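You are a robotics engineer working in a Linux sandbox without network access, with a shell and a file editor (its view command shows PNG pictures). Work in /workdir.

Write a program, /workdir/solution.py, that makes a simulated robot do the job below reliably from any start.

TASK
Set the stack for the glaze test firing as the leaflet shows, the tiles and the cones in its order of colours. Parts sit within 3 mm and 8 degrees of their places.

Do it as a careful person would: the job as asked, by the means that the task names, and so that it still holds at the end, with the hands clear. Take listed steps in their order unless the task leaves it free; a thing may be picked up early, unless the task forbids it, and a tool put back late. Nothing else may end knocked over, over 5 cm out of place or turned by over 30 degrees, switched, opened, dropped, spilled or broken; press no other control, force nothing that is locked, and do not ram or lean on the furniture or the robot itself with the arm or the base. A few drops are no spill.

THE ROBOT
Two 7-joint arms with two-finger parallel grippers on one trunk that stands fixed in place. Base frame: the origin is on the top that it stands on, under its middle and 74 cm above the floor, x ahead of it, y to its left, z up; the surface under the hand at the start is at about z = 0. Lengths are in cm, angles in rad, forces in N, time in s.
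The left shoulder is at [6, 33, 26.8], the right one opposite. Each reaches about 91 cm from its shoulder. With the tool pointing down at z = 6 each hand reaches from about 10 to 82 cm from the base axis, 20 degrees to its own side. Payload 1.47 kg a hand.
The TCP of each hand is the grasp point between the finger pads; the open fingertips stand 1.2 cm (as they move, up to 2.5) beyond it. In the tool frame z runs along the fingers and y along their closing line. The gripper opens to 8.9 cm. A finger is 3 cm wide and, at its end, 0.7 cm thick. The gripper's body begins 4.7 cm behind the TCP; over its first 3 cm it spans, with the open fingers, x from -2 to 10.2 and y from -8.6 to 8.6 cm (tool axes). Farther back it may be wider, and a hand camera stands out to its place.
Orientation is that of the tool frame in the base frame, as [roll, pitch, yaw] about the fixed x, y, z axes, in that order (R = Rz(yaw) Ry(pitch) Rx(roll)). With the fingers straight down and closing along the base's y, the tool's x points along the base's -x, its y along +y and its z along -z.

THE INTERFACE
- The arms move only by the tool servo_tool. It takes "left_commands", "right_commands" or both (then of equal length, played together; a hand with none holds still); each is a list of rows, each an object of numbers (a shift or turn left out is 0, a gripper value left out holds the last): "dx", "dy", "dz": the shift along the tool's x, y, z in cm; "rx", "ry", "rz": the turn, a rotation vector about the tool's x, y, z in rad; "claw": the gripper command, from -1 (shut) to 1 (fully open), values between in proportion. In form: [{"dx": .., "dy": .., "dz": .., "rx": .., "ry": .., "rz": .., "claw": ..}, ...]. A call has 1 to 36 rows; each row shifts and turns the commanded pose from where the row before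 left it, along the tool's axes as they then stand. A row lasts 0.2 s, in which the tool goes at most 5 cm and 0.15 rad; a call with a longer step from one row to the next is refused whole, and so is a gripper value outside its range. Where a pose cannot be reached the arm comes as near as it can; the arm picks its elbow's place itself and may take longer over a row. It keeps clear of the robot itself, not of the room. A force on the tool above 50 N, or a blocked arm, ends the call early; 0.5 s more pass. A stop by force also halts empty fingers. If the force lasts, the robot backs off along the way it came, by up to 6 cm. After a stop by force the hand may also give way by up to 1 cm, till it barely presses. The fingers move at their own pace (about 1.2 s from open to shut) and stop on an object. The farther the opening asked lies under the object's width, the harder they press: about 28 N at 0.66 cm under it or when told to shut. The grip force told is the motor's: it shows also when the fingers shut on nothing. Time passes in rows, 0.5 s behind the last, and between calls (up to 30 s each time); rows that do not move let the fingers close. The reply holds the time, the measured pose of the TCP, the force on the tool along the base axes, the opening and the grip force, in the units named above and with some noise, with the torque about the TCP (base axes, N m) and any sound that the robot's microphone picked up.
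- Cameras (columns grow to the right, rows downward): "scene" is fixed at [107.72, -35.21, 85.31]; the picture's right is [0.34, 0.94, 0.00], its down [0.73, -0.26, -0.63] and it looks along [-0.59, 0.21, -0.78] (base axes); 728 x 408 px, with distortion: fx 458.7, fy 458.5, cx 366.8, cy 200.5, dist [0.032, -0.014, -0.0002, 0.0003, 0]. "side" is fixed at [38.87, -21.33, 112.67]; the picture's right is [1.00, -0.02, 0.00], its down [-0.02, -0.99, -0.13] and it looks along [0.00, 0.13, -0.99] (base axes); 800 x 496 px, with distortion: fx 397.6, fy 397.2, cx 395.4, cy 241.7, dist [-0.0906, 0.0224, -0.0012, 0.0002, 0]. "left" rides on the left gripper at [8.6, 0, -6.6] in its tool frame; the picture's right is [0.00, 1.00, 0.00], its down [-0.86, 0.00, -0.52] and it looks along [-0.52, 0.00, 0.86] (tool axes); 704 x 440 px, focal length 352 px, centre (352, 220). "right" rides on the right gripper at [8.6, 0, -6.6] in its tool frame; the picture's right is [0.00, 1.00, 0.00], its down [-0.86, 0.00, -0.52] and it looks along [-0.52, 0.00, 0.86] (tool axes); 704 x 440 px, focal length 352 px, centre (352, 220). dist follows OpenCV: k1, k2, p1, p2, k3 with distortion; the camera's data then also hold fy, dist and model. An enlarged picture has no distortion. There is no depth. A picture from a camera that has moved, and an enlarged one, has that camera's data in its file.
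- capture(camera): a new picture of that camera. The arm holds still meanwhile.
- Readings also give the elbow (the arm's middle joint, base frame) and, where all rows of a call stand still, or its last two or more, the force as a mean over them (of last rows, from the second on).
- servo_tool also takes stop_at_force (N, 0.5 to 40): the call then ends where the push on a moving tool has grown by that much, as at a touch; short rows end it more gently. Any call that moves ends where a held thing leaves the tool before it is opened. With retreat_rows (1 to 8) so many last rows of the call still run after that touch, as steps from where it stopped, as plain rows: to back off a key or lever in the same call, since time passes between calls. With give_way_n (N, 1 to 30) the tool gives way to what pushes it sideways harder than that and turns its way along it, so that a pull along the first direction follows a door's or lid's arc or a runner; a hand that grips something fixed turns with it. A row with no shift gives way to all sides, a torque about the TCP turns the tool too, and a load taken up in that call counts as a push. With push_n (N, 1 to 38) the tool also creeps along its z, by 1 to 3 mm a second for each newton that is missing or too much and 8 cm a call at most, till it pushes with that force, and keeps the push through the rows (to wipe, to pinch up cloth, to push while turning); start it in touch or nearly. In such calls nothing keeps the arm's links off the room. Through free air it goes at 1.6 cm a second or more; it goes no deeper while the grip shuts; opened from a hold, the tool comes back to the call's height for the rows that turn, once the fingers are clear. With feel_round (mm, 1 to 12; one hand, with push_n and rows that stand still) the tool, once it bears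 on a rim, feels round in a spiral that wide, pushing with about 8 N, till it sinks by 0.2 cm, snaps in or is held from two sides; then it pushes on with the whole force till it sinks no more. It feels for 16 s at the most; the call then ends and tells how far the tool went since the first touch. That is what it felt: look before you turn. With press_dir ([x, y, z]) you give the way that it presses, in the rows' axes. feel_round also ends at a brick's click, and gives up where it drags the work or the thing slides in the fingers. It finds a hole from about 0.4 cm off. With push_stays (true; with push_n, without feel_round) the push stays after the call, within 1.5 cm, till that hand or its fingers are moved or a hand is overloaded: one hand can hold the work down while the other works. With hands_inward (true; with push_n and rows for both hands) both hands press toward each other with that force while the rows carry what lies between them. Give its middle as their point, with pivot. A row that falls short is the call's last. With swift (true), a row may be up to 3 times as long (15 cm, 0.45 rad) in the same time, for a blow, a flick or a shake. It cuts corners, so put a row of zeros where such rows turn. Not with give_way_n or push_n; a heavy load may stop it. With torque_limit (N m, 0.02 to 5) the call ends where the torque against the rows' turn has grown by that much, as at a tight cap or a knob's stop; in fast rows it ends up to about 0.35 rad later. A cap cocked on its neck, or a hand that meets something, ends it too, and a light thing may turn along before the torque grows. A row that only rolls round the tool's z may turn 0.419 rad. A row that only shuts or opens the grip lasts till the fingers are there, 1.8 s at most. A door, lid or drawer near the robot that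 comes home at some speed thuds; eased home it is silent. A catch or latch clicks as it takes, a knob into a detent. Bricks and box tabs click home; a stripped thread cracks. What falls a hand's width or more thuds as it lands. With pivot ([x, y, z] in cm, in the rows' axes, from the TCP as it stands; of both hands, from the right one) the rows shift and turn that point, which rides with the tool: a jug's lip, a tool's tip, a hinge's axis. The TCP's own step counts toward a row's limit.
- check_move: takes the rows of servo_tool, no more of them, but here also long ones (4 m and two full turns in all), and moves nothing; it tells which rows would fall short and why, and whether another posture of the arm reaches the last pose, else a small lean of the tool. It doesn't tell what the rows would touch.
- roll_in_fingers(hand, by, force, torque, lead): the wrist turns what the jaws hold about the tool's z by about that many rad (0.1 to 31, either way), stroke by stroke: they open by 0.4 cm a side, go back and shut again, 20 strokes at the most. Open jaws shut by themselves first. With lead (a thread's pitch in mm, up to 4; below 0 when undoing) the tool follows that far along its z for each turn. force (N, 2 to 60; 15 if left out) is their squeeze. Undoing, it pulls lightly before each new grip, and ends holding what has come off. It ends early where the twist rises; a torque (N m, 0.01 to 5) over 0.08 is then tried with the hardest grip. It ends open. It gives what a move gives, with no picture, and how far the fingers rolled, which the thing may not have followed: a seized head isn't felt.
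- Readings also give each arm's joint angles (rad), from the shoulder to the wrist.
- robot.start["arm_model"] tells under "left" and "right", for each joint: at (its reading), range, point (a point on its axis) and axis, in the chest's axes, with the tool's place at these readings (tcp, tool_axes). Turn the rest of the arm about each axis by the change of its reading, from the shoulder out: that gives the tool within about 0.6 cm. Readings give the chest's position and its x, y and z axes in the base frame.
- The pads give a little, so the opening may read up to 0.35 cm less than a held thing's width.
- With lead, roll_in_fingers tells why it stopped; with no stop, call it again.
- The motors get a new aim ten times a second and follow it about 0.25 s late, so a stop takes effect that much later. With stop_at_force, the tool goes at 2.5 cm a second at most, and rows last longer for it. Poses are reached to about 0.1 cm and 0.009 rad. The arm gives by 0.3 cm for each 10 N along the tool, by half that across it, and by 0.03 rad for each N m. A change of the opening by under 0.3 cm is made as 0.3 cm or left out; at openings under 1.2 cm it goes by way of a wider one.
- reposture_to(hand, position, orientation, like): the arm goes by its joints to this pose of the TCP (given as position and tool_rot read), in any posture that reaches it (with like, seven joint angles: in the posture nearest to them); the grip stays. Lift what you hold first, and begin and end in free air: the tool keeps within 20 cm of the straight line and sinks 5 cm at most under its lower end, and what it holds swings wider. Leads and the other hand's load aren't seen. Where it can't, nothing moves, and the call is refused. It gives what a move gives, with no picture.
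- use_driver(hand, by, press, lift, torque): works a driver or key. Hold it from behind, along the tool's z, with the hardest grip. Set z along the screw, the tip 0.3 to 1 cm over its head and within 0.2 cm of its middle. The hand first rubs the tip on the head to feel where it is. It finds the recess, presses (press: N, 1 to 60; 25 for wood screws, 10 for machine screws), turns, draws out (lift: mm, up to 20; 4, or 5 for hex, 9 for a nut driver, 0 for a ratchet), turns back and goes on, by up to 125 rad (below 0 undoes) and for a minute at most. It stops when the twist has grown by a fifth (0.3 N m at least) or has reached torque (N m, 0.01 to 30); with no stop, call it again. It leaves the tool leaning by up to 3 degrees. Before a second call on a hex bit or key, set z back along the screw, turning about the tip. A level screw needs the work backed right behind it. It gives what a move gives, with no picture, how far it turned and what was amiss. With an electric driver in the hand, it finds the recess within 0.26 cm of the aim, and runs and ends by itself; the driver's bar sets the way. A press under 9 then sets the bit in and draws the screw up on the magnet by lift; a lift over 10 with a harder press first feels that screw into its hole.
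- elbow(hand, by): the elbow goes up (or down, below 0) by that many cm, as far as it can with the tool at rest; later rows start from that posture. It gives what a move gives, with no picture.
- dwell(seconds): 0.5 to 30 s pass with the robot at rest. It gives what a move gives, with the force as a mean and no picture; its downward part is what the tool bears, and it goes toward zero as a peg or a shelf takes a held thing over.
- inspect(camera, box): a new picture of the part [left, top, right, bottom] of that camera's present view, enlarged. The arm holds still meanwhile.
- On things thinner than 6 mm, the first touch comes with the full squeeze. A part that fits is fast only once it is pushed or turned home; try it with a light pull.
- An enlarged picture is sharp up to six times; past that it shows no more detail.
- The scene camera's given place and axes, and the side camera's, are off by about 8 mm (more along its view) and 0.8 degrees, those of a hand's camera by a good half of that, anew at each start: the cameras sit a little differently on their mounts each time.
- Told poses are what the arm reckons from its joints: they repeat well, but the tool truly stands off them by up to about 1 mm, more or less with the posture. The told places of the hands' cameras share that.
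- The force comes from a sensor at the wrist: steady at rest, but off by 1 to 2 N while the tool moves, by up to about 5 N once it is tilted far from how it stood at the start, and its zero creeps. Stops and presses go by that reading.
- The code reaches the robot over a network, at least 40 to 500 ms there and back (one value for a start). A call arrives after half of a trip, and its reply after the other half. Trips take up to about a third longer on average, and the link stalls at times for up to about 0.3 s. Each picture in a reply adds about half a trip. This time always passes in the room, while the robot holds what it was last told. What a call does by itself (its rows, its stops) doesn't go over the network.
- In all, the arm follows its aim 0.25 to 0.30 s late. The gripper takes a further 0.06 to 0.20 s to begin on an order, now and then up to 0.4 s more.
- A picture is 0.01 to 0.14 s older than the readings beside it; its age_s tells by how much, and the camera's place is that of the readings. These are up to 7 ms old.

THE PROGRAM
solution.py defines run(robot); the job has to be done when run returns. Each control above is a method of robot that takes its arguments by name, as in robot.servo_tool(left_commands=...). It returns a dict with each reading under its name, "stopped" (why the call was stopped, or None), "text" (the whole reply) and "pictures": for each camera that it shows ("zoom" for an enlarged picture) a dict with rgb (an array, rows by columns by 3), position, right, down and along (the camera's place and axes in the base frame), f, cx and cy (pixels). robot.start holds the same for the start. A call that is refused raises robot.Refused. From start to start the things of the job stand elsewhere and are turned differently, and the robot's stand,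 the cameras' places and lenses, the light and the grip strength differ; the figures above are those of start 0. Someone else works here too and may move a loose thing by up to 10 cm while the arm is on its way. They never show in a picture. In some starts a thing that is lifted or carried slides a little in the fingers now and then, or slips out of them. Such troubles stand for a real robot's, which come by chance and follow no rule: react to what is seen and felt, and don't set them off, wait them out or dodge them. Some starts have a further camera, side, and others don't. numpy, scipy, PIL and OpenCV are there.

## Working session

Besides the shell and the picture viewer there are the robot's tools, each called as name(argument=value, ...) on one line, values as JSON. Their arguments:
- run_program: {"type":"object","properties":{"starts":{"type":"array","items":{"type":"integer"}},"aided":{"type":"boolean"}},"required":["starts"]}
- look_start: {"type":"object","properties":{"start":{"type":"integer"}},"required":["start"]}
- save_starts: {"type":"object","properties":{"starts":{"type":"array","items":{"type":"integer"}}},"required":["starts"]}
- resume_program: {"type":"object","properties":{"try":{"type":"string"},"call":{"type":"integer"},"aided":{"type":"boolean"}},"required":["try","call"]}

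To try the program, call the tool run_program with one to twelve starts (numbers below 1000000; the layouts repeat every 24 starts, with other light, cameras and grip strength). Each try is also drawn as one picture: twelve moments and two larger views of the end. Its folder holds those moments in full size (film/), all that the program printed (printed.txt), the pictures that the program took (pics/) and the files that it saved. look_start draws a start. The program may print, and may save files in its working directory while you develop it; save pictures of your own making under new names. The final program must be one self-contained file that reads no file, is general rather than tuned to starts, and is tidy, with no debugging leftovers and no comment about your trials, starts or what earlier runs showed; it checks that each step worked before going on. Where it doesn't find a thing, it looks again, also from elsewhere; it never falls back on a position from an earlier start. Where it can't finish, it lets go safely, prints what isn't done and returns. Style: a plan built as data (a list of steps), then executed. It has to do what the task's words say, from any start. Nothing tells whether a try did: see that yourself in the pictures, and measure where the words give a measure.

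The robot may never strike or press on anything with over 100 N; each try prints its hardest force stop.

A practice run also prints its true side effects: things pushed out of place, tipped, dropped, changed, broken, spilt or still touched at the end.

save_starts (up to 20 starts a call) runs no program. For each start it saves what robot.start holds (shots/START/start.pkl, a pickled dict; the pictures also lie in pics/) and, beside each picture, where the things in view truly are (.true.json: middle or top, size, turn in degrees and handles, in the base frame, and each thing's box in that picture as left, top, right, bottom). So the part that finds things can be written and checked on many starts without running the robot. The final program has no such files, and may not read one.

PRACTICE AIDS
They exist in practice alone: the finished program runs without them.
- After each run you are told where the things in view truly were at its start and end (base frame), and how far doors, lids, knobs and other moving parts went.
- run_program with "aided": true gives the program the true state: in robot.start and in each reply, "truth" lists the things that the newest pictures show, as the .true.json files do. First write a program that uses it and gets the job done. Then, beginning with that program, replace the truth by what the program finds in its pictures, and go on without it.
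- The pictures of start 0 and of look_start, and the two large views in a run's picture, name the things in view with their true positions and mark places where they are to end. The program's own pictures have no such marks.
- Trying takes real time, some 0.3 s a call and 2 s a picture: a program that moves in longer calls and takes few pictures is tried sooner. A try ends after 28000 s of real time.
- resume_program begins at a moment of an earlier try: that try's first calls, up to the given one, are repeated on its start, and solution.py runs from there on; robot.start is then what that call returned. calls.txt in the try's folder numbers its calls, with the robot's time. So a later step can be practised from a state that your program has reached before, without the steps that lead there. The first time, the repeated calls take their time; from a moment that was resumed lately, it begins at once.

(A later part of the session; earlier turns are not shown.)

```bash
cd /workdir && ls && wc -l src/*.py && ls runs | tail -20
```

```text
build.py
dev.py
pics
runs
shots
solution.py
src
start0
tmp
    33 src/00_head.py
   119 src/10_geometry.py
   169 src/20_arm.py
   143 src/30_parts.py
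   159 src/40_view.py
   264 src/45_fit.py
   202 src/50_space.py
   157 src/55_grips.py
   108 src/60_rig.py
    58 src/65_table.py
   354 src/70_bench.py
   193 src/75_planner.py
   354 src/80_handler.py
   220 src/99_run.py
  2533 total
016_start3
016_start4
016_start5
016_start6
016_start7
016_start8
016_start9
017_start0
018_start12
018_start13
018_start14
018_start15
018_start16
018_start17
018_start18
018_start19
018_start20
018_start21
018_start22
018_start23
```

```bash
cd /workdir && cat src/80_handler.py src/99_run.py
```

```text
# ------------------------------------------------------------- picking up and setting down

TOUCH = 4.0             # N; a guarded move ends at this force
HOVER = 1.0             # the last look is taken this far above where a part first touches
EMPTY_JAWS = 0.3        # jaws that stand closer than this hold nothing
# Where a part that sits on a rim is tried next: along the camera's view, and across it.
HOPS = [(0, 0), (0.2, 0), (-0.2, 0), (0.1, 0.2), (-0.1, -0.2), (0.4, 0), (-0.4, 0), (-0.1, 0.2), (0.1, -0.2)]


class Place(namedtuple("Place", "base offset")):
    """Where a part is to stand: in the axes of the thing under it, or else on the table."""

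    @property
    def pose(self):
        return self.base.pose @ self.offset if self.base else self.offset


class Lost(Trouble):
    """A thing is not where it was thought to be."""

    def __init__(self, thing, message):
        super().__init__(f"the {thing.kind.name} {message}")
        self.thing = thing


class Gauge:
    """Measures things from close by: on the table, in the stack and in the fingers."""

    def __init__(self, bench):
        self.bench, self.rig = bench, bench.rig
        self.looks = {}     # how the thing in each hand last showed to that hand's camera

    def track(self, thing, views):
        """Measures a loose thing again; if it fits badly, also looks round about."""
        others = self.bench.others(thing)
        turns = [0] if stands_round(thing) or thing.kind.turns == 3 else [-0.15, 0, 0.15]
        score, found = search(thing.kind, thing.pose, views, others, 1.5, turns)
        support = settle(found, views, others)
        note("  track", thing.kind.name, round(score, 2), round(support.share, 2), support.count, (found.pose - thing.pose)[:2, 3].round(2), off(found))  #D
        if support.share < 0.6 or gap(found.pose, thing.pose)[0] > 0.8:
            area = self.bench.table.area(0.5, thing.middle, 13)
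            stand = at(*-thing.middle[:2]) @ thing.pose
            for rival in find(thing.kind, [stand], views, others, area):
                better = settle(rival, views, others)
                note("  rival", round(better.share, 2), better.count, (rival.pose - thing.pose)[:2, 3].round(2), off(rival))  #D
                if better.share > support.share + 0.05:
                    score, found, support = 1, rival, better
        if score < 0.2 or support.share < 0.4:
            raise Lost(thing, "is not where it was")
        thing.pose = aligned(thing.kind, found.pose, thing.pose)

    def refit(self, thing, views):
        """The support for a thing that is known to a few millimetres, and the change in its pose."""
        results, others = [], self.bench.others(thing)
        for shift in (0, -0.25, 0.25) if thing.kind in (SETTER, PLAQUE) else (0,):
            trial = Thing(thing.kind, thing.pose @ at(shift))
            support = fit([trial], views, others, {trial: on_table(trial, 0.2, 0.05)}, (0.4, 0.2, 0.15))[trial]
            results.append((support.share - 0.04 * abs(shift), support, trial.pose))
        _, support, pose = max(results, key=lambda result: result[0])
        note("  refit", thing.kind.name, round(support.share, 2), support.count, (pose - thing.pose)[:2, 3].round(2), off(Thing(thing.kind, pose)))  #D
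        return support, pose @ inverse(thing.pose) if support.share > 0.3 else np.eye(4)

    def anchor(self, thing, views):
        """Moves the whole stack to where these views show the shelf that a thing is on.

        That takes up the error of the arm's reckoning, so that it cancels between two things.
        """
        while thing.kind not in (BOTTOM_SHELF, TOP_SHELF):
            thing = thing.place.base
        support, change = self.refit(thing, views)
        self.bench.shift(self.bench.of_kind(BOTTOM_SHELF)[0], change)
        return support

    def measure(self, thing, views):
        """Measures a thing after all that is under it, down to its shelf. Returns its support."""
        if thing.kind in (BOTTOM_SHELF, TOP_SHELF):
            return self.anchor(thing, views)
        if thing.place:
            self.measure(thing.place.base, views)
        support, change = self.refit(thing, views)
        self.bench.shift(thing, change)
        return support

    def look_round(self, things, sides):
        """Measures things against each other in views from so many sides. Returns their supports."""
        yaws = yaw_of(things[0].pose) + np.pi / 4 + np.arange(sides) * 2 * np.pi / sides
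        views = list(filter(None, (self.bench.look_at(things, (24, 36), yaw=yaw) for yaw in yaws)))
        for view in views:
            view.screens = view.bare
        if things[0].kind is BOTTOM_SHELF:
            self.anchor(things[0], views)
        rest = {rider: inverse(rider.place.base.pose) @ rider.pose
                for rider in self.bench.riders(things[0]) if rider not in things}
        freedoms = {view: freedom(ARM_SPREAD) for view in views}
        for thing in things:
            if thing.kind is TOP_SHELF and not self.bench.riders(thing):
                settle(thing, views, self.bench.things)
            sagging = freedom((0.2, 0.2, 0.15, 0.015, 0.015, 0.05))
            freedoms[thing] = on_table(thing, 0.2, 0.05) if thing in self.bench.things else sagging
        supports = fit(things, views, self.bench.things, freedoms, (0.4, 0.3, 0.15, 0.15))
        for rider, offset in rest.items():
            rider.pose = rider.place.base.pose @ offset
        note("  round", len(views), [(t.kind.name[:3], round(s.share, 2), s.count) for t, s in supports.items()], off(things[0]), off(things[-1]))  #D
        return supports

    def watch(self, hand, base):
        """Measures the shelf that a hand holds against a base, with the other hand's camera."""
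        (held,) = self.rig.carried([hand])
        if self.look_round([base, held], 3)[held].share > 0.6:
            self.rig.loads[hand].pose = inverse(self.rig.tool(hand)) @ held.pose

    def open_view(self, hand):
        """A view in which what the hands hold hides nothing."""
        view = self.rig.view(hand)
        view.screens = view.bare
        return view

    def memorise(self, hand, view, along):
        """Notes how a load shows to its hand's camera. It may be off that far along the jaws."""
        load, (seen,) = self.rig.loads[hand], self.rig.carried([hand])
        level = inverse(load.pose) @ self.plumb(hand)
        spreads = freedom((along, 0.15, 0.02, 0.01, 0, 0.02), level)
        support = fit([seen], [view], self.bench.things, {seen: spreads}, (0.3, 0.15, 0.15))[seen]
        d = inverse(self.rig.tool(hand)) @ seen.pose @ inverse(load.pose)  #D
        note("  memorise", round(support.share, 2), support.count, d[:3, 3].round(2), rotation_vector(d[:3, :3]).round(3), off(seen))  #D
        load.pose = inverse(self.rig.tool(hand)) @ seen.pose
        self.looks[hand] = as_seen(seen, view, self.bench.things)

    def plumb(self, hand):
        """The tool's axes, turned about the jaws' line until z points down."""
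        tool = self.rig.tool(hand)
        return frame(spin(1, -np.arctan2(tool[2, 0], -tool[2, 2])))

    def look(self, hand, afresh=False):
        """Takes a view with a hand's camera, and measures in it how far the load has slid."""
        view, load, (held,) = self.open_view(hand), self.rig.loads[hand], self.rig.carried([hand])
        tool, plumb = self.rig.tool(hand), self.plumb(hand)
        sliding = freedom((0.1, 0.05, 0.8, 0.01, 0.02, 0.02), inverse(load.pose) @ plumb)
        trials = [(0, 0 * sliding, (0.15,))] + [(drop, sliding, (0.8, 0.5, 0.3, 0.15, 0.15)) for drop in (0, 0.6, 1.2)]
        results = []
        for drop, spread, reaches in trials:
            seen = Thing(self.looks[hand], tool @ plumb @ at(z=drop) @ inverse(plumb) @ load.pose)
            share, count = fit([seen], [view], self.bench.things, {seen: spread}, reaches)[seen]
            results.append((share + (0.015 + 1.5 / (count + 5)) * (not spread.any()), seen.pose))
        share, held.pose = max(results, key=lambda result: result[0])
        d = inverse(tool) @ held.pose @ inverse(load.pose)  #D
        note("  in hand", [round(r[0], 2) for r in results], d[:3, 3].round(2), rotation_vector(d[:3, :3]).round(3), off(held))  #D
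        load.pose = inverse(tool) @ held.pose
        if afresh:
            self.memorise(hand, view, 0.08)
        view.screens = self.rig.screens()
        return view


class Handler:
    """Picks parts up and sets them down, guided by the hand cameras."""

    def __init__(self, bench):
        self.bench, self.rig, self.gauge = bench, bench.rig, Gauge(bench)

    def reach(self, hand, poses, pace=1.5, guard=None):
        """Moves the tool through the poses, and checks that it gets there."""
        for _ in range(3):
            stopped = self.rig.glide(hand, poses, pace, guard)
            if stopped:
                raise Trouble(f"the {hand} hand was stopped: {stopped}")
            if self.rig.on_aim(hand):
                return
            poses = poses[-1:]
        distance, angle = gap(self.rig.tool(hand), poses[-1])
        if distance > 0.4 or angle > 0.05:
            raise Trouble(f"the {hand} hand falls short")

    def withdraw(self, hand):
        """Takes a hand that is among the things back to where it has room."""
        space, tool = self.bench.space_now(hand), self.rig.tool(hand)
        if space.hand_room(tool[None])[0] < TRAVEL_ROOM - 0.5:
            ways = np.array([[at(z=up * n) @ tool @ at(z=-back * n) for n in range(1, 7)]
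                             for up, back in ((1.3, 0), (0, 1.3), (0.9, 0.9))])
            self.rig.glide(hand, max(ways, key=lambda way: space.hand_room(way).sum()), 1.0)

    def check_hold(self, hand):
        """Makes sure that a load is still there; after a stop, the jaws first get time to shut."""
        load = self.rig.loads[hand]
        if self.rig.readings.get("stopped"):
            self.rig.jaws(hand, 0)
        if self.rig.width(hand) < EMPTY_JAWS:
            self.let_go(hand, FULL_OPENING / 2)
            raise Lost(load, "has slipped out of the fingers")

    def grasp(self, thing, leg):
        """Goes to a thing and grips it.

        Returns how far it stood off the planned station, or None if that has to be planned anew.
        """
        hand, station, planned = leg.hand, leg.station, thing.pose
        self.rig.jaws(hand, station.opening)
        self.bench.go(leg)
        for poses, pace, guard in ((station.empty[-2:0:-1], 1.5, None), (station.empty[:1], 0.3, TOUCH + 2)):
            if not thing.place:
                self.gauge.track(thing, [self.rig.view(hand)])
            elif thing.kind is not TOP_SHELF:
                self.gauge.anchor(thing, [self.rig.view(hand)])
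            shift = thing.pose @ inverse(planned)
            distance, angle = gap(thing.pose, planned)
            room = self.bench.space_now(hand).hand_room(shift @ station.empty).min()
            if distance > 1.5 or angle > 0.2 or room < -0.05:
                note("  replan", distance, angle, room)  #D
                self.reach(hand, [station.empty[-1]])
                return None
            self.reach(hand, shift @ poses, pace, guard)
        miss = (inverse(self.rig.tool(hand)) @ shift @ station.empty[0])[:3, 3]
        self.rig.jaws(hand, 0)
        note("  gripped", self.rig.width(hand), self.rig.readings[hand + "_finger_force"], miss.round(2), self.rig.readings[hand + "_contact_force"])  #D
        if not -0.45 < self.rig.width(hand) - station.grip.width < (4 if station.grip.wedge else 0.3):
            self.rig.jaws(hand, station.opening)
            self.reach(hand, shift @ station.empty[1:])
            raise Lost(thing, "is not gripped as planned")
        self.bench.things.remove(thing)
        thing.pose, thing.place = at(miss[0], 0, miss[2]) @ inverse(station.grip.tool), None
        self.rig.loads[hand] = thing
        if thing.kind is not TOP_SHELF:
            self.gauge.memorise(hand, self.gauge.open_view(hand), 0.2 if station.grip.askew else 0.02)
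        return shift

    def pick(self, thing, leg):
        """Goes to a thing, grips it and lifts it, unless that has to be planned anew."""
        shift = self.grasp(thing, leg)
        if shift is not None:
            self.reach(leg.hand, shift @ leg.station.loaded[1:], 0.8)
            self.check_hold(leg.hand)

    def nudge(self, thing, leg, place):
        """Grips a thing that stands nearly at its place and shifts it there, with what stands on it."""
        riders = {rider: inverse(thing.pose) @ rider.pose for rider in self.bench.riders(thing)}
        if self.grasp(thing, leg) is None:
            return
        tool = self.rig.tool(leg.hand)
        pose = tool @ thing.pose
        goal = at(*place.pose[:2, 3], pose[2, 3], yaw_of(aligned(thing.kind, place.pose, pose))) @ inverse(
            at(*pose[:3, 3], yaw_of(pose))) @ tool
        if thing.kind is TOP_SHELF:
            self.rig.glide(leg.hand, [at(z=HOVER) @ tool, at(z=HOVER) @ goal], 0.2)
        self.rig.glide(leg.hand, [at(z=0.05) @ goal], 0.1, 2 * TOUCH)
        self.release(leg, place)
        for rider, offset in riders.items():
            rider.pose = thing.pose @ offset

    def hover(self, leg, place, target):
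        """Brings a load to just above its place; target() is the tool's pose there, as last measured."""
        hand, station, views = leg.hand, leg.station, []
        shelf = self.rig.loads[hand].kind is TOP_SHELF
        for n in range(4):
            if not shelf:
                views.append(self.gauge.look(hand, afresh=not n))
                if place.base and doubtful(self.gauge.measure(place.base, views)):
                    raise Lost(place.base, "is not where it was")
            elif n == 1 and place.base:
                self.gauge.watch(hand, place.base)
                self.bench.clear_for(hand, [station.posture, station.empty_posture])
            miss = ((target() - self.rig.tool(hand)) @ self.rig.loads[hand].pose)[:2, 3]
            note("  hover", n, miss.round(2))  #D
            if n > shelf and length(miss) < 0.15:
                return
            way = [] if n else list(target(0) @ inverse(station.loaded[0]) @ station.loaded[-2:0:-1])
            stopped = self.rig.glide(hand, way + [at(z=HOVER) @ target()], 1.0, 2 * TOUCH)
            self.check_hold(hand)
            if stopped:
                self.reach(hand, [at(z=HOVER) @ self.rig.tool(hand)])

    def put(self, leg, place):
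        """Carries the load along a leg, sets it down at a place and lets go."""
        hand, load = leg.hand, self.rig.loads[leg.hand]
        planned, sink = leg.station.loaded[0] @ load.pose, SINKS.get(load.kind, 0) * bool(place.base)

        def target(height=sink):
            return at(z=height) @ aligned(load.kind, place.pose, planned) @ inverse(load.pose)

        self.bench.go(leg)
        self.check_hold(hand)
        self.hover(leg, place, target)
        across = at(yaw=np.arctan2(-target(0)[0, 1], target(0)[1, 1]))
< truncated 19 characters >HOPS if sink else HOPS[:1]:
            aside = at(*across[:2, :2] @ hop)
            stopped = self.rig.glide(hand, [aside @ target(sink + 0.4), aside @ target(-0.35)], 0.12, TOUCH)
            high = (self.rig.tool(hand) @ load.pose - place.pose)[2, 3]
            note("  down", hop, round(high, 2), bool(stopped), self.rig.readings[hand + "_contact_force"])  #D
            self.check_hold(hand)
            if high < 0.5:
                break
            self.reach(hand, [aside @ target(max(sink, high) + 0.4)], 0.3)
        else:
            raise Trouble(f"the {load.kind.name} does not go down")
        if sink and place.base.kind is not PROP:
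            self.drag_back(hand, place)
        self.release(leg, place)

    def drag_back(self, hand, place):
        """Draws a light base that has given way back to its own place, by the part set into it."""
        for _ in range(3):
            self.gauge.measure(place.base, [self.rig.view(hand)])
            miss = (place.base.place.pose @ place.offset - place.pose)[:2, 3]
            note("  drag", miss.round(2))  #D
            if length(miss) < 0.11 or self.rig.glide(hand, [at(*miss) @ self.rig.tool(hand)], 0.1, 2 * TOUCH):
                return
            self.bench.shift(place.base, at(*miss / 2))

    def release(self, leg, place):
        """Lets go of a load that stands at the height of its place, and takes the hand away."""
        hand, station = leg.hand, leg.station
        load = self.rig.loads[hand]
        self.let_go(hand, station.opening)
        pose = aligned(load.kind, load.pose, place.pose)
        load.pose, load.place = at(*pose[:2, 3], place.pose[2, 3], yaw_of(pose)), place if place.base else None
        self.reach(hand, self.rig.tool(hand) @ inverse(station.empty[0]) @ station.empty[1:], 1.0)

    def let_go(self, hand, opening):
        load = self.rig.loads[hand]
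        load.pose = self.rig.tool(hand) @ load.pose
        self.rig.loads[hand] = None
        self.bench.things.append(load)
        self.rig.jaws(hand, opening)

    def hand_over(self, leg, station):
        """Brings the shelf to where the other hand takes it at its station."""
        giver, taker = leg.hand, other_hand(leg.hand)
        shelf = self.rig.loads[giver]
        self.bench.go(leg)
        self.reach(giver, leg.station.loaded[-2::-1])
        self.check_hold(giver)
        planned = station.loaded[0] @ inverse(station.grip.tool)
        pose = aligned(TOP_SHELF, self.rig.tool(giver) @ shelf.pose, planned)
        shift = pose @ inverse(planned)
        self.rig.jaws(taker, station.opening + 1)
        self.bench.travel(taker, [station.empty_posture])
        self.reach(taker, shift @ station.empty[-2:0:-1])
        self.reach(taker, [shift @ station.empty[0]], 0.4, TOUCH + 2)
        self.rig.jaws(taker, 0)
        note("  both", self.rig.width(taker), self.rig.readings[taker + "_contact_force"])  #D
        if abs(self.rig.width(taker) - station.grip.width) > 0.4:
            self.rig.jaws(taker, station.opening + 1)
            self.reach(taker, shift @ station.empty[1:])
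            raise Trouble("the other hand did not get hold of the shelf")
        shelf.pose = inverse(self.rig.tool(taker)) @ pose
        self.rig.loads[giver], self.rig.loads[taker] = None, shelf
        self.rig.jaws(giver, station.opening + 1)
        self.reach(giver, self.rig.tool(giver) @ inverse(leg.station.empty[0]) @ leg.station.empty[1:])


def doubtful(support):
    """Whether enough of a thing's edges are in view to tell that they are not where they should be."""
    return support.count > 30 and support.share < 0.3


# ------------------------------------------------------------------------------- the job

# A part, the step whose part it stands on, and its pose in that part's axes.
Set = namedtuple("Set", "name kind base offset")
# A look from some sides at the parts of some steps, after which those that are off are set again.
Check = namedtuple("Check", "name steps sides")
NEAR_ENOUGH = 0.16      # a part that is farther off than this is corrected
ALLOWED = 0.27          # and after some corrections, or in a slot, it may be this far off


def make_plan(tiles, cones):
    """The leaflet's steps, with the tiles and cones in its order of colours."""
    setter = [Set("setter", SETTER, "bottom shelf", at(*BAR, 1.6)),
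              *(Set(kind.name, kind, "setter", at(*slot, 0.6)) for kind, slot in zip(tiles, SLOTS))]
    props = [*(Set(f"prop {n}", PROP, "bottom shelf", at(*dot, 1.6)) for n, dot in enumerate(DOTS, 1)),
             *(Set(f"extension {n}", EXTENSION, f"prop {n}", at(z=5.0)) for n in (1, 2, 3))]
    shelf = Set("top shelf", TOP_SHELF, "bottom shelf", at(z=9.4))
    plaque = [Set("plaque", PLAQUE, "top shelf", at(-2.0, -3.6, 0.9)),
              *(Set(kind.name, kind, "plaque", at(*socket, 0.5)) for kind, socket in zip(cones, SOCKETS))]
    cup = Set("cup", CUP, "top shelf", at(2.0, 3.0, 0.9))
    return [*setter, Check("check of the setter", setter, 3),
            *props, Check("check of the lower level", setter + props, 4),
            shelf, *plaque, Check("check of the plaque", plaque, 3),
            cup, Check("check of the upper level", [shelf, *plaque, cup], 4)]


class Job:
    """Works through the plan."""

    def __init__(self, bench, plan):
        self.bench, self.rig, self.handler = bench, bench.rig, Handler(bench)
        self.steps = {step.name: step for step in plan if isinstance(step, Set)}
        self.shelf = bench.of_kind(BOTTOM_SHELF)[0]
        self.parts, self.offsets = {"bottom shelf": self.shelf}, {"bottom shelf": np.eye(4)}
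        for name, step in self.steps.items():
            self.offsets[name] = self.offsets[step.base] @ step.offset
            loose = [thing for thing in bench.of_kind(step.kind) if thing not in self.parts.values()]
            self.parts[name] = min(loose, key=lambda thing: length(thing.middle - self.goal(step)[:3, 3]))
        # The leg that a hand is on, the grip on the load, and the load's place (None: the table).
        self.leg = self.grip = self.destination = None

    def goal(self, step):
        """The pose of a step's part in a perfect stack."""
        return self.shelf.pose @ self.offsets[step.name]

    def place(self, step):
        """The place of a step's part; on the top shelf it makes up for half of that shelf's error."""
        base = self.parts[step.base]
        share = 0.5 if base.kind is TOP_SHELF else 0
        return Place(base, between(step.offset, inverse(base.pose) @ self.goal(step), share))

    def miss(self, step):
        """How far a step's part is off its place, with a turn counted by what it does at the ends."""
        thing = self.parts[step.name]
        if not thing.place:
            return np.inf
        distance, angle = gap(aligned(step.kind, self.place(step).pose, thing.pose), thing.pose)
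        return np.hypot(distance, angle * (1.5 if step.kind in SINKS else 5))

    def best_left(self, thing):
        """Whether a thing is held in place by the one under it, or is a shelf that bears others."""
        return thing.kind in SINKS or thing.kind is TOP_SHELF and bool(self.bench.riders(thing))

    def fetch(self, thing, place, transfer):
        """Gets a thing into a hand, for a transfer toward a place."""
        direct = place and np.allclose(transfer.goal, place.pose)
        self.leg, self.grip = transfer.leg, transfer.leg.station.grip._replace(askew=0)
        self.destination = place if direct else Place(None, transfer.goal)
        note("STEP", thing.kind.name, self.leg.hand, round(self.leg.station.cost), "direct" if direct else transfer.goal[:3, 3])  #D
        self.handler.pick(thing, transfer.leg)

    def park(self, thing, keep_off):
        """Takes up a loose part to stand it elsewhere on the table."""
        transfer = Planner(self.bench, thing).parking([*keep_off, self.shelf.middle])
        if not transfer:
            raise Trouble(f"no way to move the {thing.kind.name} aside")
        self.fetch(thing, None, transfer)

    def in_the_way(self, thing, goal):
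        """The loose part without which a hand could bring a thing to its goal."""
        loose = [part for part in self.parts.values() if not part.place and part not in (thing, self.shelf)]
        loose.sort(key=lambda part: length(part.middle - [thing.middle, goal[:3, 3]]).min())
        for count, part in enumerate(loose[:4], 1):
            if Planner(self.bench, thing, self.bench.others(thing, *loose[:count])).transfer(goal):
                return part
        raise Trouble(f"no way to reach the {thing.kind.name}")

    def shut_in(self, step):
        """A later part that no hand could take any more once this step is done, or None."""
        things = self.bench.others(self.parts[step.name])
        then = [*things, Thing(step.kind, self.goal(step))]
        for part in self.parts.values():
            if part in things and not part.place and part is not self.shelf and length(part.middle - then[-1].middle) < 35:
                if (not Planner(self.bench, part, [thing for thing in then if thing is not part]).reachable()
                        and Planner(self.bench, part).reachable()):
                    return part
        return None

    def take(self, step):
        """Takes up a step's part, or first a part that has to make room for it."""
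        thing, place = self.parts[step.name], self.place(step)
        later = self.shut_in(step)
        transfer = not later and Planner(self.bench, thing).transfer(place.pose)
        if transfer:
            self.fetch(thing, place, transfer)
        else:
            self.park(later or self.in_the_way(thing, place.pose), [thing.middle])

    def deliver(self, hand):
        """Sets a load down at its destination or else on the table; the shelf may change hands."""
        thing = self.rig.loads[hand]
        planner, places = Planner(self.bench, thing), [self.destination] * bool(self.destination)
        if thing.kind is not TOP_SHELF:
            places += [Place(None, pose) for pose in planner.parking_places([self.shelf.middle])]
        for place in places:
            self.leg = planner.delivery(hand, self.grip, place.pose, self.rig.posture(hand))
            if self.leg:
                note(" put", hand, round(self.leg.station.cost), len(self.leg.route), "" if place.base else "table")  #D
                self.handler.put(self.leg, place)
                return self.verify(thing, hand)
        if thing.kind is not TOP_SHELF or not places:
            raise Trouble(f"no way to set the {thing.kind.name} down")
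        pose, leg, station = planner.handover(hand, self.grip, self.destination.pose)
        note(" handover", pose[:3, 3])  #D
        self.handler.hand_over(leg, station)
        self.grip = station.grip

    def verify(self, thing, hand):
        """Measures a thing that a hand has just left; if it shows badly, also from elsewhere."""
        gauge = self.handler.gauge
        if thing.kind is not TOP_SHELF and gauge.measure(thing, [self.rig.view(hand)]).share > 0.4:
            return
        support = gauge.look_round([self.shelf] * bool(thing.place) + [thing], 3)[thing]
        if support.share < (0.6 if thing.kind is TOP_SHELF else 0.35):
            raise Lost(thing, "does not stand where it was set")

    def nudge(self, step):
        thing = self.parts[step.name]
        transfer = Planner(self.bench, thing).pickup(None)
        if not transfer:
            raise Trouble(f"no way to reach the {step.name}")
        self.leg, self.grip, self.destination = transfer.leg, transfer.leg.station.grip, self.place(step)
        note("NUDGE", step.name, self.miss(step).round(2), self.leg.hand, round(self.leg.station.cost))  #D
        self.handler.nudge(thing, self.leg, self.destination)
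        self.verify(thing, self.leg.hand)

    def recover(self, trouble):
        """Gets the hands clear after a trouble, and finds again what has gone astray."""
        if self.leg:
            self.bench.shunned.append((self.leg.hand, self.leg.station.empty[0]))
        self.leg = None
        lost = [trouble.thing] if isinstance(trouble, Lost) else []
        for hand in HANDS:
            try:
                if self.rig.loads[hand]:
                    self.handler.check_hold(hand)
            except Lost as slip:
                print(f"{slip}.".capitalize())
                lost.append(slip.thing)
            self.handler.withdraw(hand)
        for thing in lost:
            self.bench.relocate(thing)

    def set(self, step):
        """Works on a step until its part is seen at its place."""
        thing, nudges, troubles = self.parts[step.name], 0, 0
        for _ in range(24):
            try:
                holder = next((hand for hand in HANDS if self.rig.loads[hand]), None)
                if holder:
                    self.deliver(holder)
                    if thing.place: note("DONE", step.name, [self.miss(step).round(2)])  #D
                elif step.base in self.steps and self.miss(self.steps[step.base]) > ALLOWED:
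                    self.set(self.steps[step.base])
                elif self.miss(step) < (ALLOWED if nudges > 1 or self.best_left(thing) else NEAR_ENOUGH):
                    return
                elif thing.place and step.kind not in SINKS:
                    nudges += 1
                    self.nudge(step)
                    note("DONE", step.name, [self.miss(step).round(2)])  #D
                else:
                    self.take(step)
            except Trouble as trouble:
                print(f"{step.name}: {trouble}.")
                troubles += 1
                if troubles > 7:
                    break
                if troubles % 3 == 0 and thing.kind is not TOP_SHELF:
                    self.destination = None
                self.recover(trouble)
        raise Stuck(f"the {step.name} could not be set")

    def check(self, check):
        """Measures the parts of some steps from all round, and sets those again that are off."""
        things = [self.parts[step.name] for step in check.steps]
        under = self.parts[check.steps[0].base]
        supports = self.handler.gauge.look_round([self.shelf, *[under] * (under is not self.shelf), *things], check.sides)
        note("CHECK", [(step.name[:3], self.miss(step).round(2)) for step in check.steps])  #D
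        for thing in things:
            if doubtful(supports[thing]):
                self.bench.relocate(thing)
        for step in check.steps:
            self.set(step)

    def do(self, step):
        if isinstance(step, Check):
            self.check(step)
        else:
            self.set(step)


def run(robot):
    bench = Bench(Rig(robot))
    bench.survey()
    plan = make_plan(bench.read_order(TILES, DRAWN_TILES), bench.read_order(CONES, DRAWN_CONES))
    dump(bench)  #D
    job = Job(bench, plan)
    for step in plan:
        job.do(step)
        dump(bench, f"after_{step.name}.pkl")  #D
```

```bash
cd /workdir && python build.py && cat build.py dev.py tmp/lg.sh && cp -r src /tmp/src_019
```

```text
2579 lines
import glob,sys
s=''.join(open(f).read() for f in sorted(glob.glob('/workdir/src/*.py')))
if 'final' in sys.argv: s=''.join(l for l in s.splitlines(True) if not l.rstrip().endswith('#D'))
else: s+=open('/workdir/dev.py').read()
open('/workdir/solution.py','w').write(s); compile(s,'solution.py','exec'); print(len(s.splitlines()),'lines')


import pickle as _pickle, time as _time, traceback as _tb
_log = open("log.txt", "w", buffering=1)
_now = {"n": 0, "t": 0}
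np.set_printoptions(precision=3, suppress=True, linewidth=200, legacy="1.25")
def note(*a): print(f"[{_now['n']} t{_now['t']:.0f} c{_time.process_time():.0f}]", *a, file=_log)
_print = print
def print(*a, **k):
    if k: _print(*a, **k)
    else: note("PRINT", *a)
_NAMES = {'marked bottom shelf': BOTTOM_SHELF, 'spigot prop': PROP, 'prop extension': EXTENSION, 'slotted tile setter': SETTER, 'thin top shelf': TOP_SHELF, 'cone plaque': PLAQUE, 'trial cup': CUP}
_NAMES.update({f'{c} trial tile': k for c, k in TILES.items()}); _NAMES.update({f'{c} witness cone': k for c, k in CONES.items()})
def off(thing):
    """estimate minus truth"""
    T = [t for t in _now.get("truth") or [] if _NAMES.get(t["name"]) is thing.kind]
    if not T: return ""
    c = apply(thing.pose, thing.kind.corners); mid = thing.middle
    mids = [mid] if thing.kind.turns != 3 else [mid + (thing.pose @ at(yaw=a))[:3, 1] * 0.26 for a in (0, 2.094, 4.189)]
    t, m = min(((t, m) for t in T for m in mids), key=lambda p: length(p[1] - p[0]["centre"]))
    ya = np.degrees(wrap(yaw_of(thing.pose) - np.radians(t["yaw"]), 2 * np.pi / thing.kind.turns)) if thing.kind.turns else 0
    return f"ERR{(m - t['centre']).round(2)} {ya:.1f}"
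def dump(bench, name="survey.pkl"):
    _pickle.dump(dict(things=[(t.kind.name, t.pose) for t in bench.things], table=bench.table and (bench.table.edge, bench.table.low, bench.table.high), cams={n: (c.pose, c.table) for n, c in bench.rig.cameras.items()}, views=[v.pose for v in bench.views]), open(name, "wb"))
_run = run
def run(robot):
    rec = open("rec.pkl", "wb")
    def strip(r): return {k: ({n: {a: b for a, b in p.items() if a != "rgb"} for n, p in v.items()} if k == "pictures" else v) for k, v in r.items()}
    _pickle.dump(("start", {}, strip(robot.start)), rec)
    class Spy:
        Refused = robot.Refused; start = robot.start
        def __getattr__(self, name):
            def f(**k):
                try: r = getattr(robot, name)(**k)
                except robot.Refused as e:
                    _pickle.dump((name, k, str(e)), rec); rec.flush(); note("REFUSED", name, e); raise
                _now["n"] += 1; _now["t"] = r.get("t", _now["t"]); _now["truth"] = r.get("truth", _now.get("truth"))
                _pickle.dump((name, k, strip(r)), rec); rec.flush()
                if r.get("stopped") and "as much as was asked" not in r["stopped"]: note("STOPPED", name, r["stopped"])
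                return r
            return f
    t = _time.time()
    try: _run(Spy())
    except Exception:
        note(_tb.format_exc()); _print(_tb.format_exc().splitlines()[-1])
    _print(f"sim {_now['t']:.0f} real {_time.time() - t:.0f} cpu {_time.process_time():.0f} calls {_now['n']}")
# usage: lg RUN [from-pattern]
lg(){ sed -n "/${2:-STEP}/,\$p" runs/$1/log.txt | grep -v '^  \|^$' | sed 's/ c[0-9]*\]/]/; s/  */ /g' | cut -c1-${3:-200}; }
# usage: pr RUNPREFIX  -> deduped troubles
pr(){ for d in $(ls -d runs/$1_start* | sort -V); do echo "== $d"; grep 'PRINT\|STOPPED\|REFUSED\|NUDGE\|reloc\|replan\|rival\|Error' $d/log.txt | sed 's/ t[0-9]* c[0-9]*\]/]/; s/  */ /g' | cut -c1-${2:-120} | awk '{k=$2 $3 $4 $5 $6 $7 $8; if(!(k in s)) print; s[k]=1}' | head -${3:-7}; done; }
rng () 
{ 
    awk -v a=$2 -v b=$3 '{n=substr($1,2)+0} n>=a&&n<=b' runs/$1/log.txt | sed 's/ t[0-9]* c[0-9]*\]/]/; s/  */ /g' | cut -c1-${4:-130}
}
ts () 
{ 
    awk '/STEP top shelf/{p=1} p{print} /DONE top shelf/{exit}' runs/$1/log.txt | sed 's/ t[0-9]* c[0-9]*\]/]/; s/  */ /g' | grep -v "make way\|refit bottom" | cut -c1-${2:-110} | head -${3:-14}
}
```

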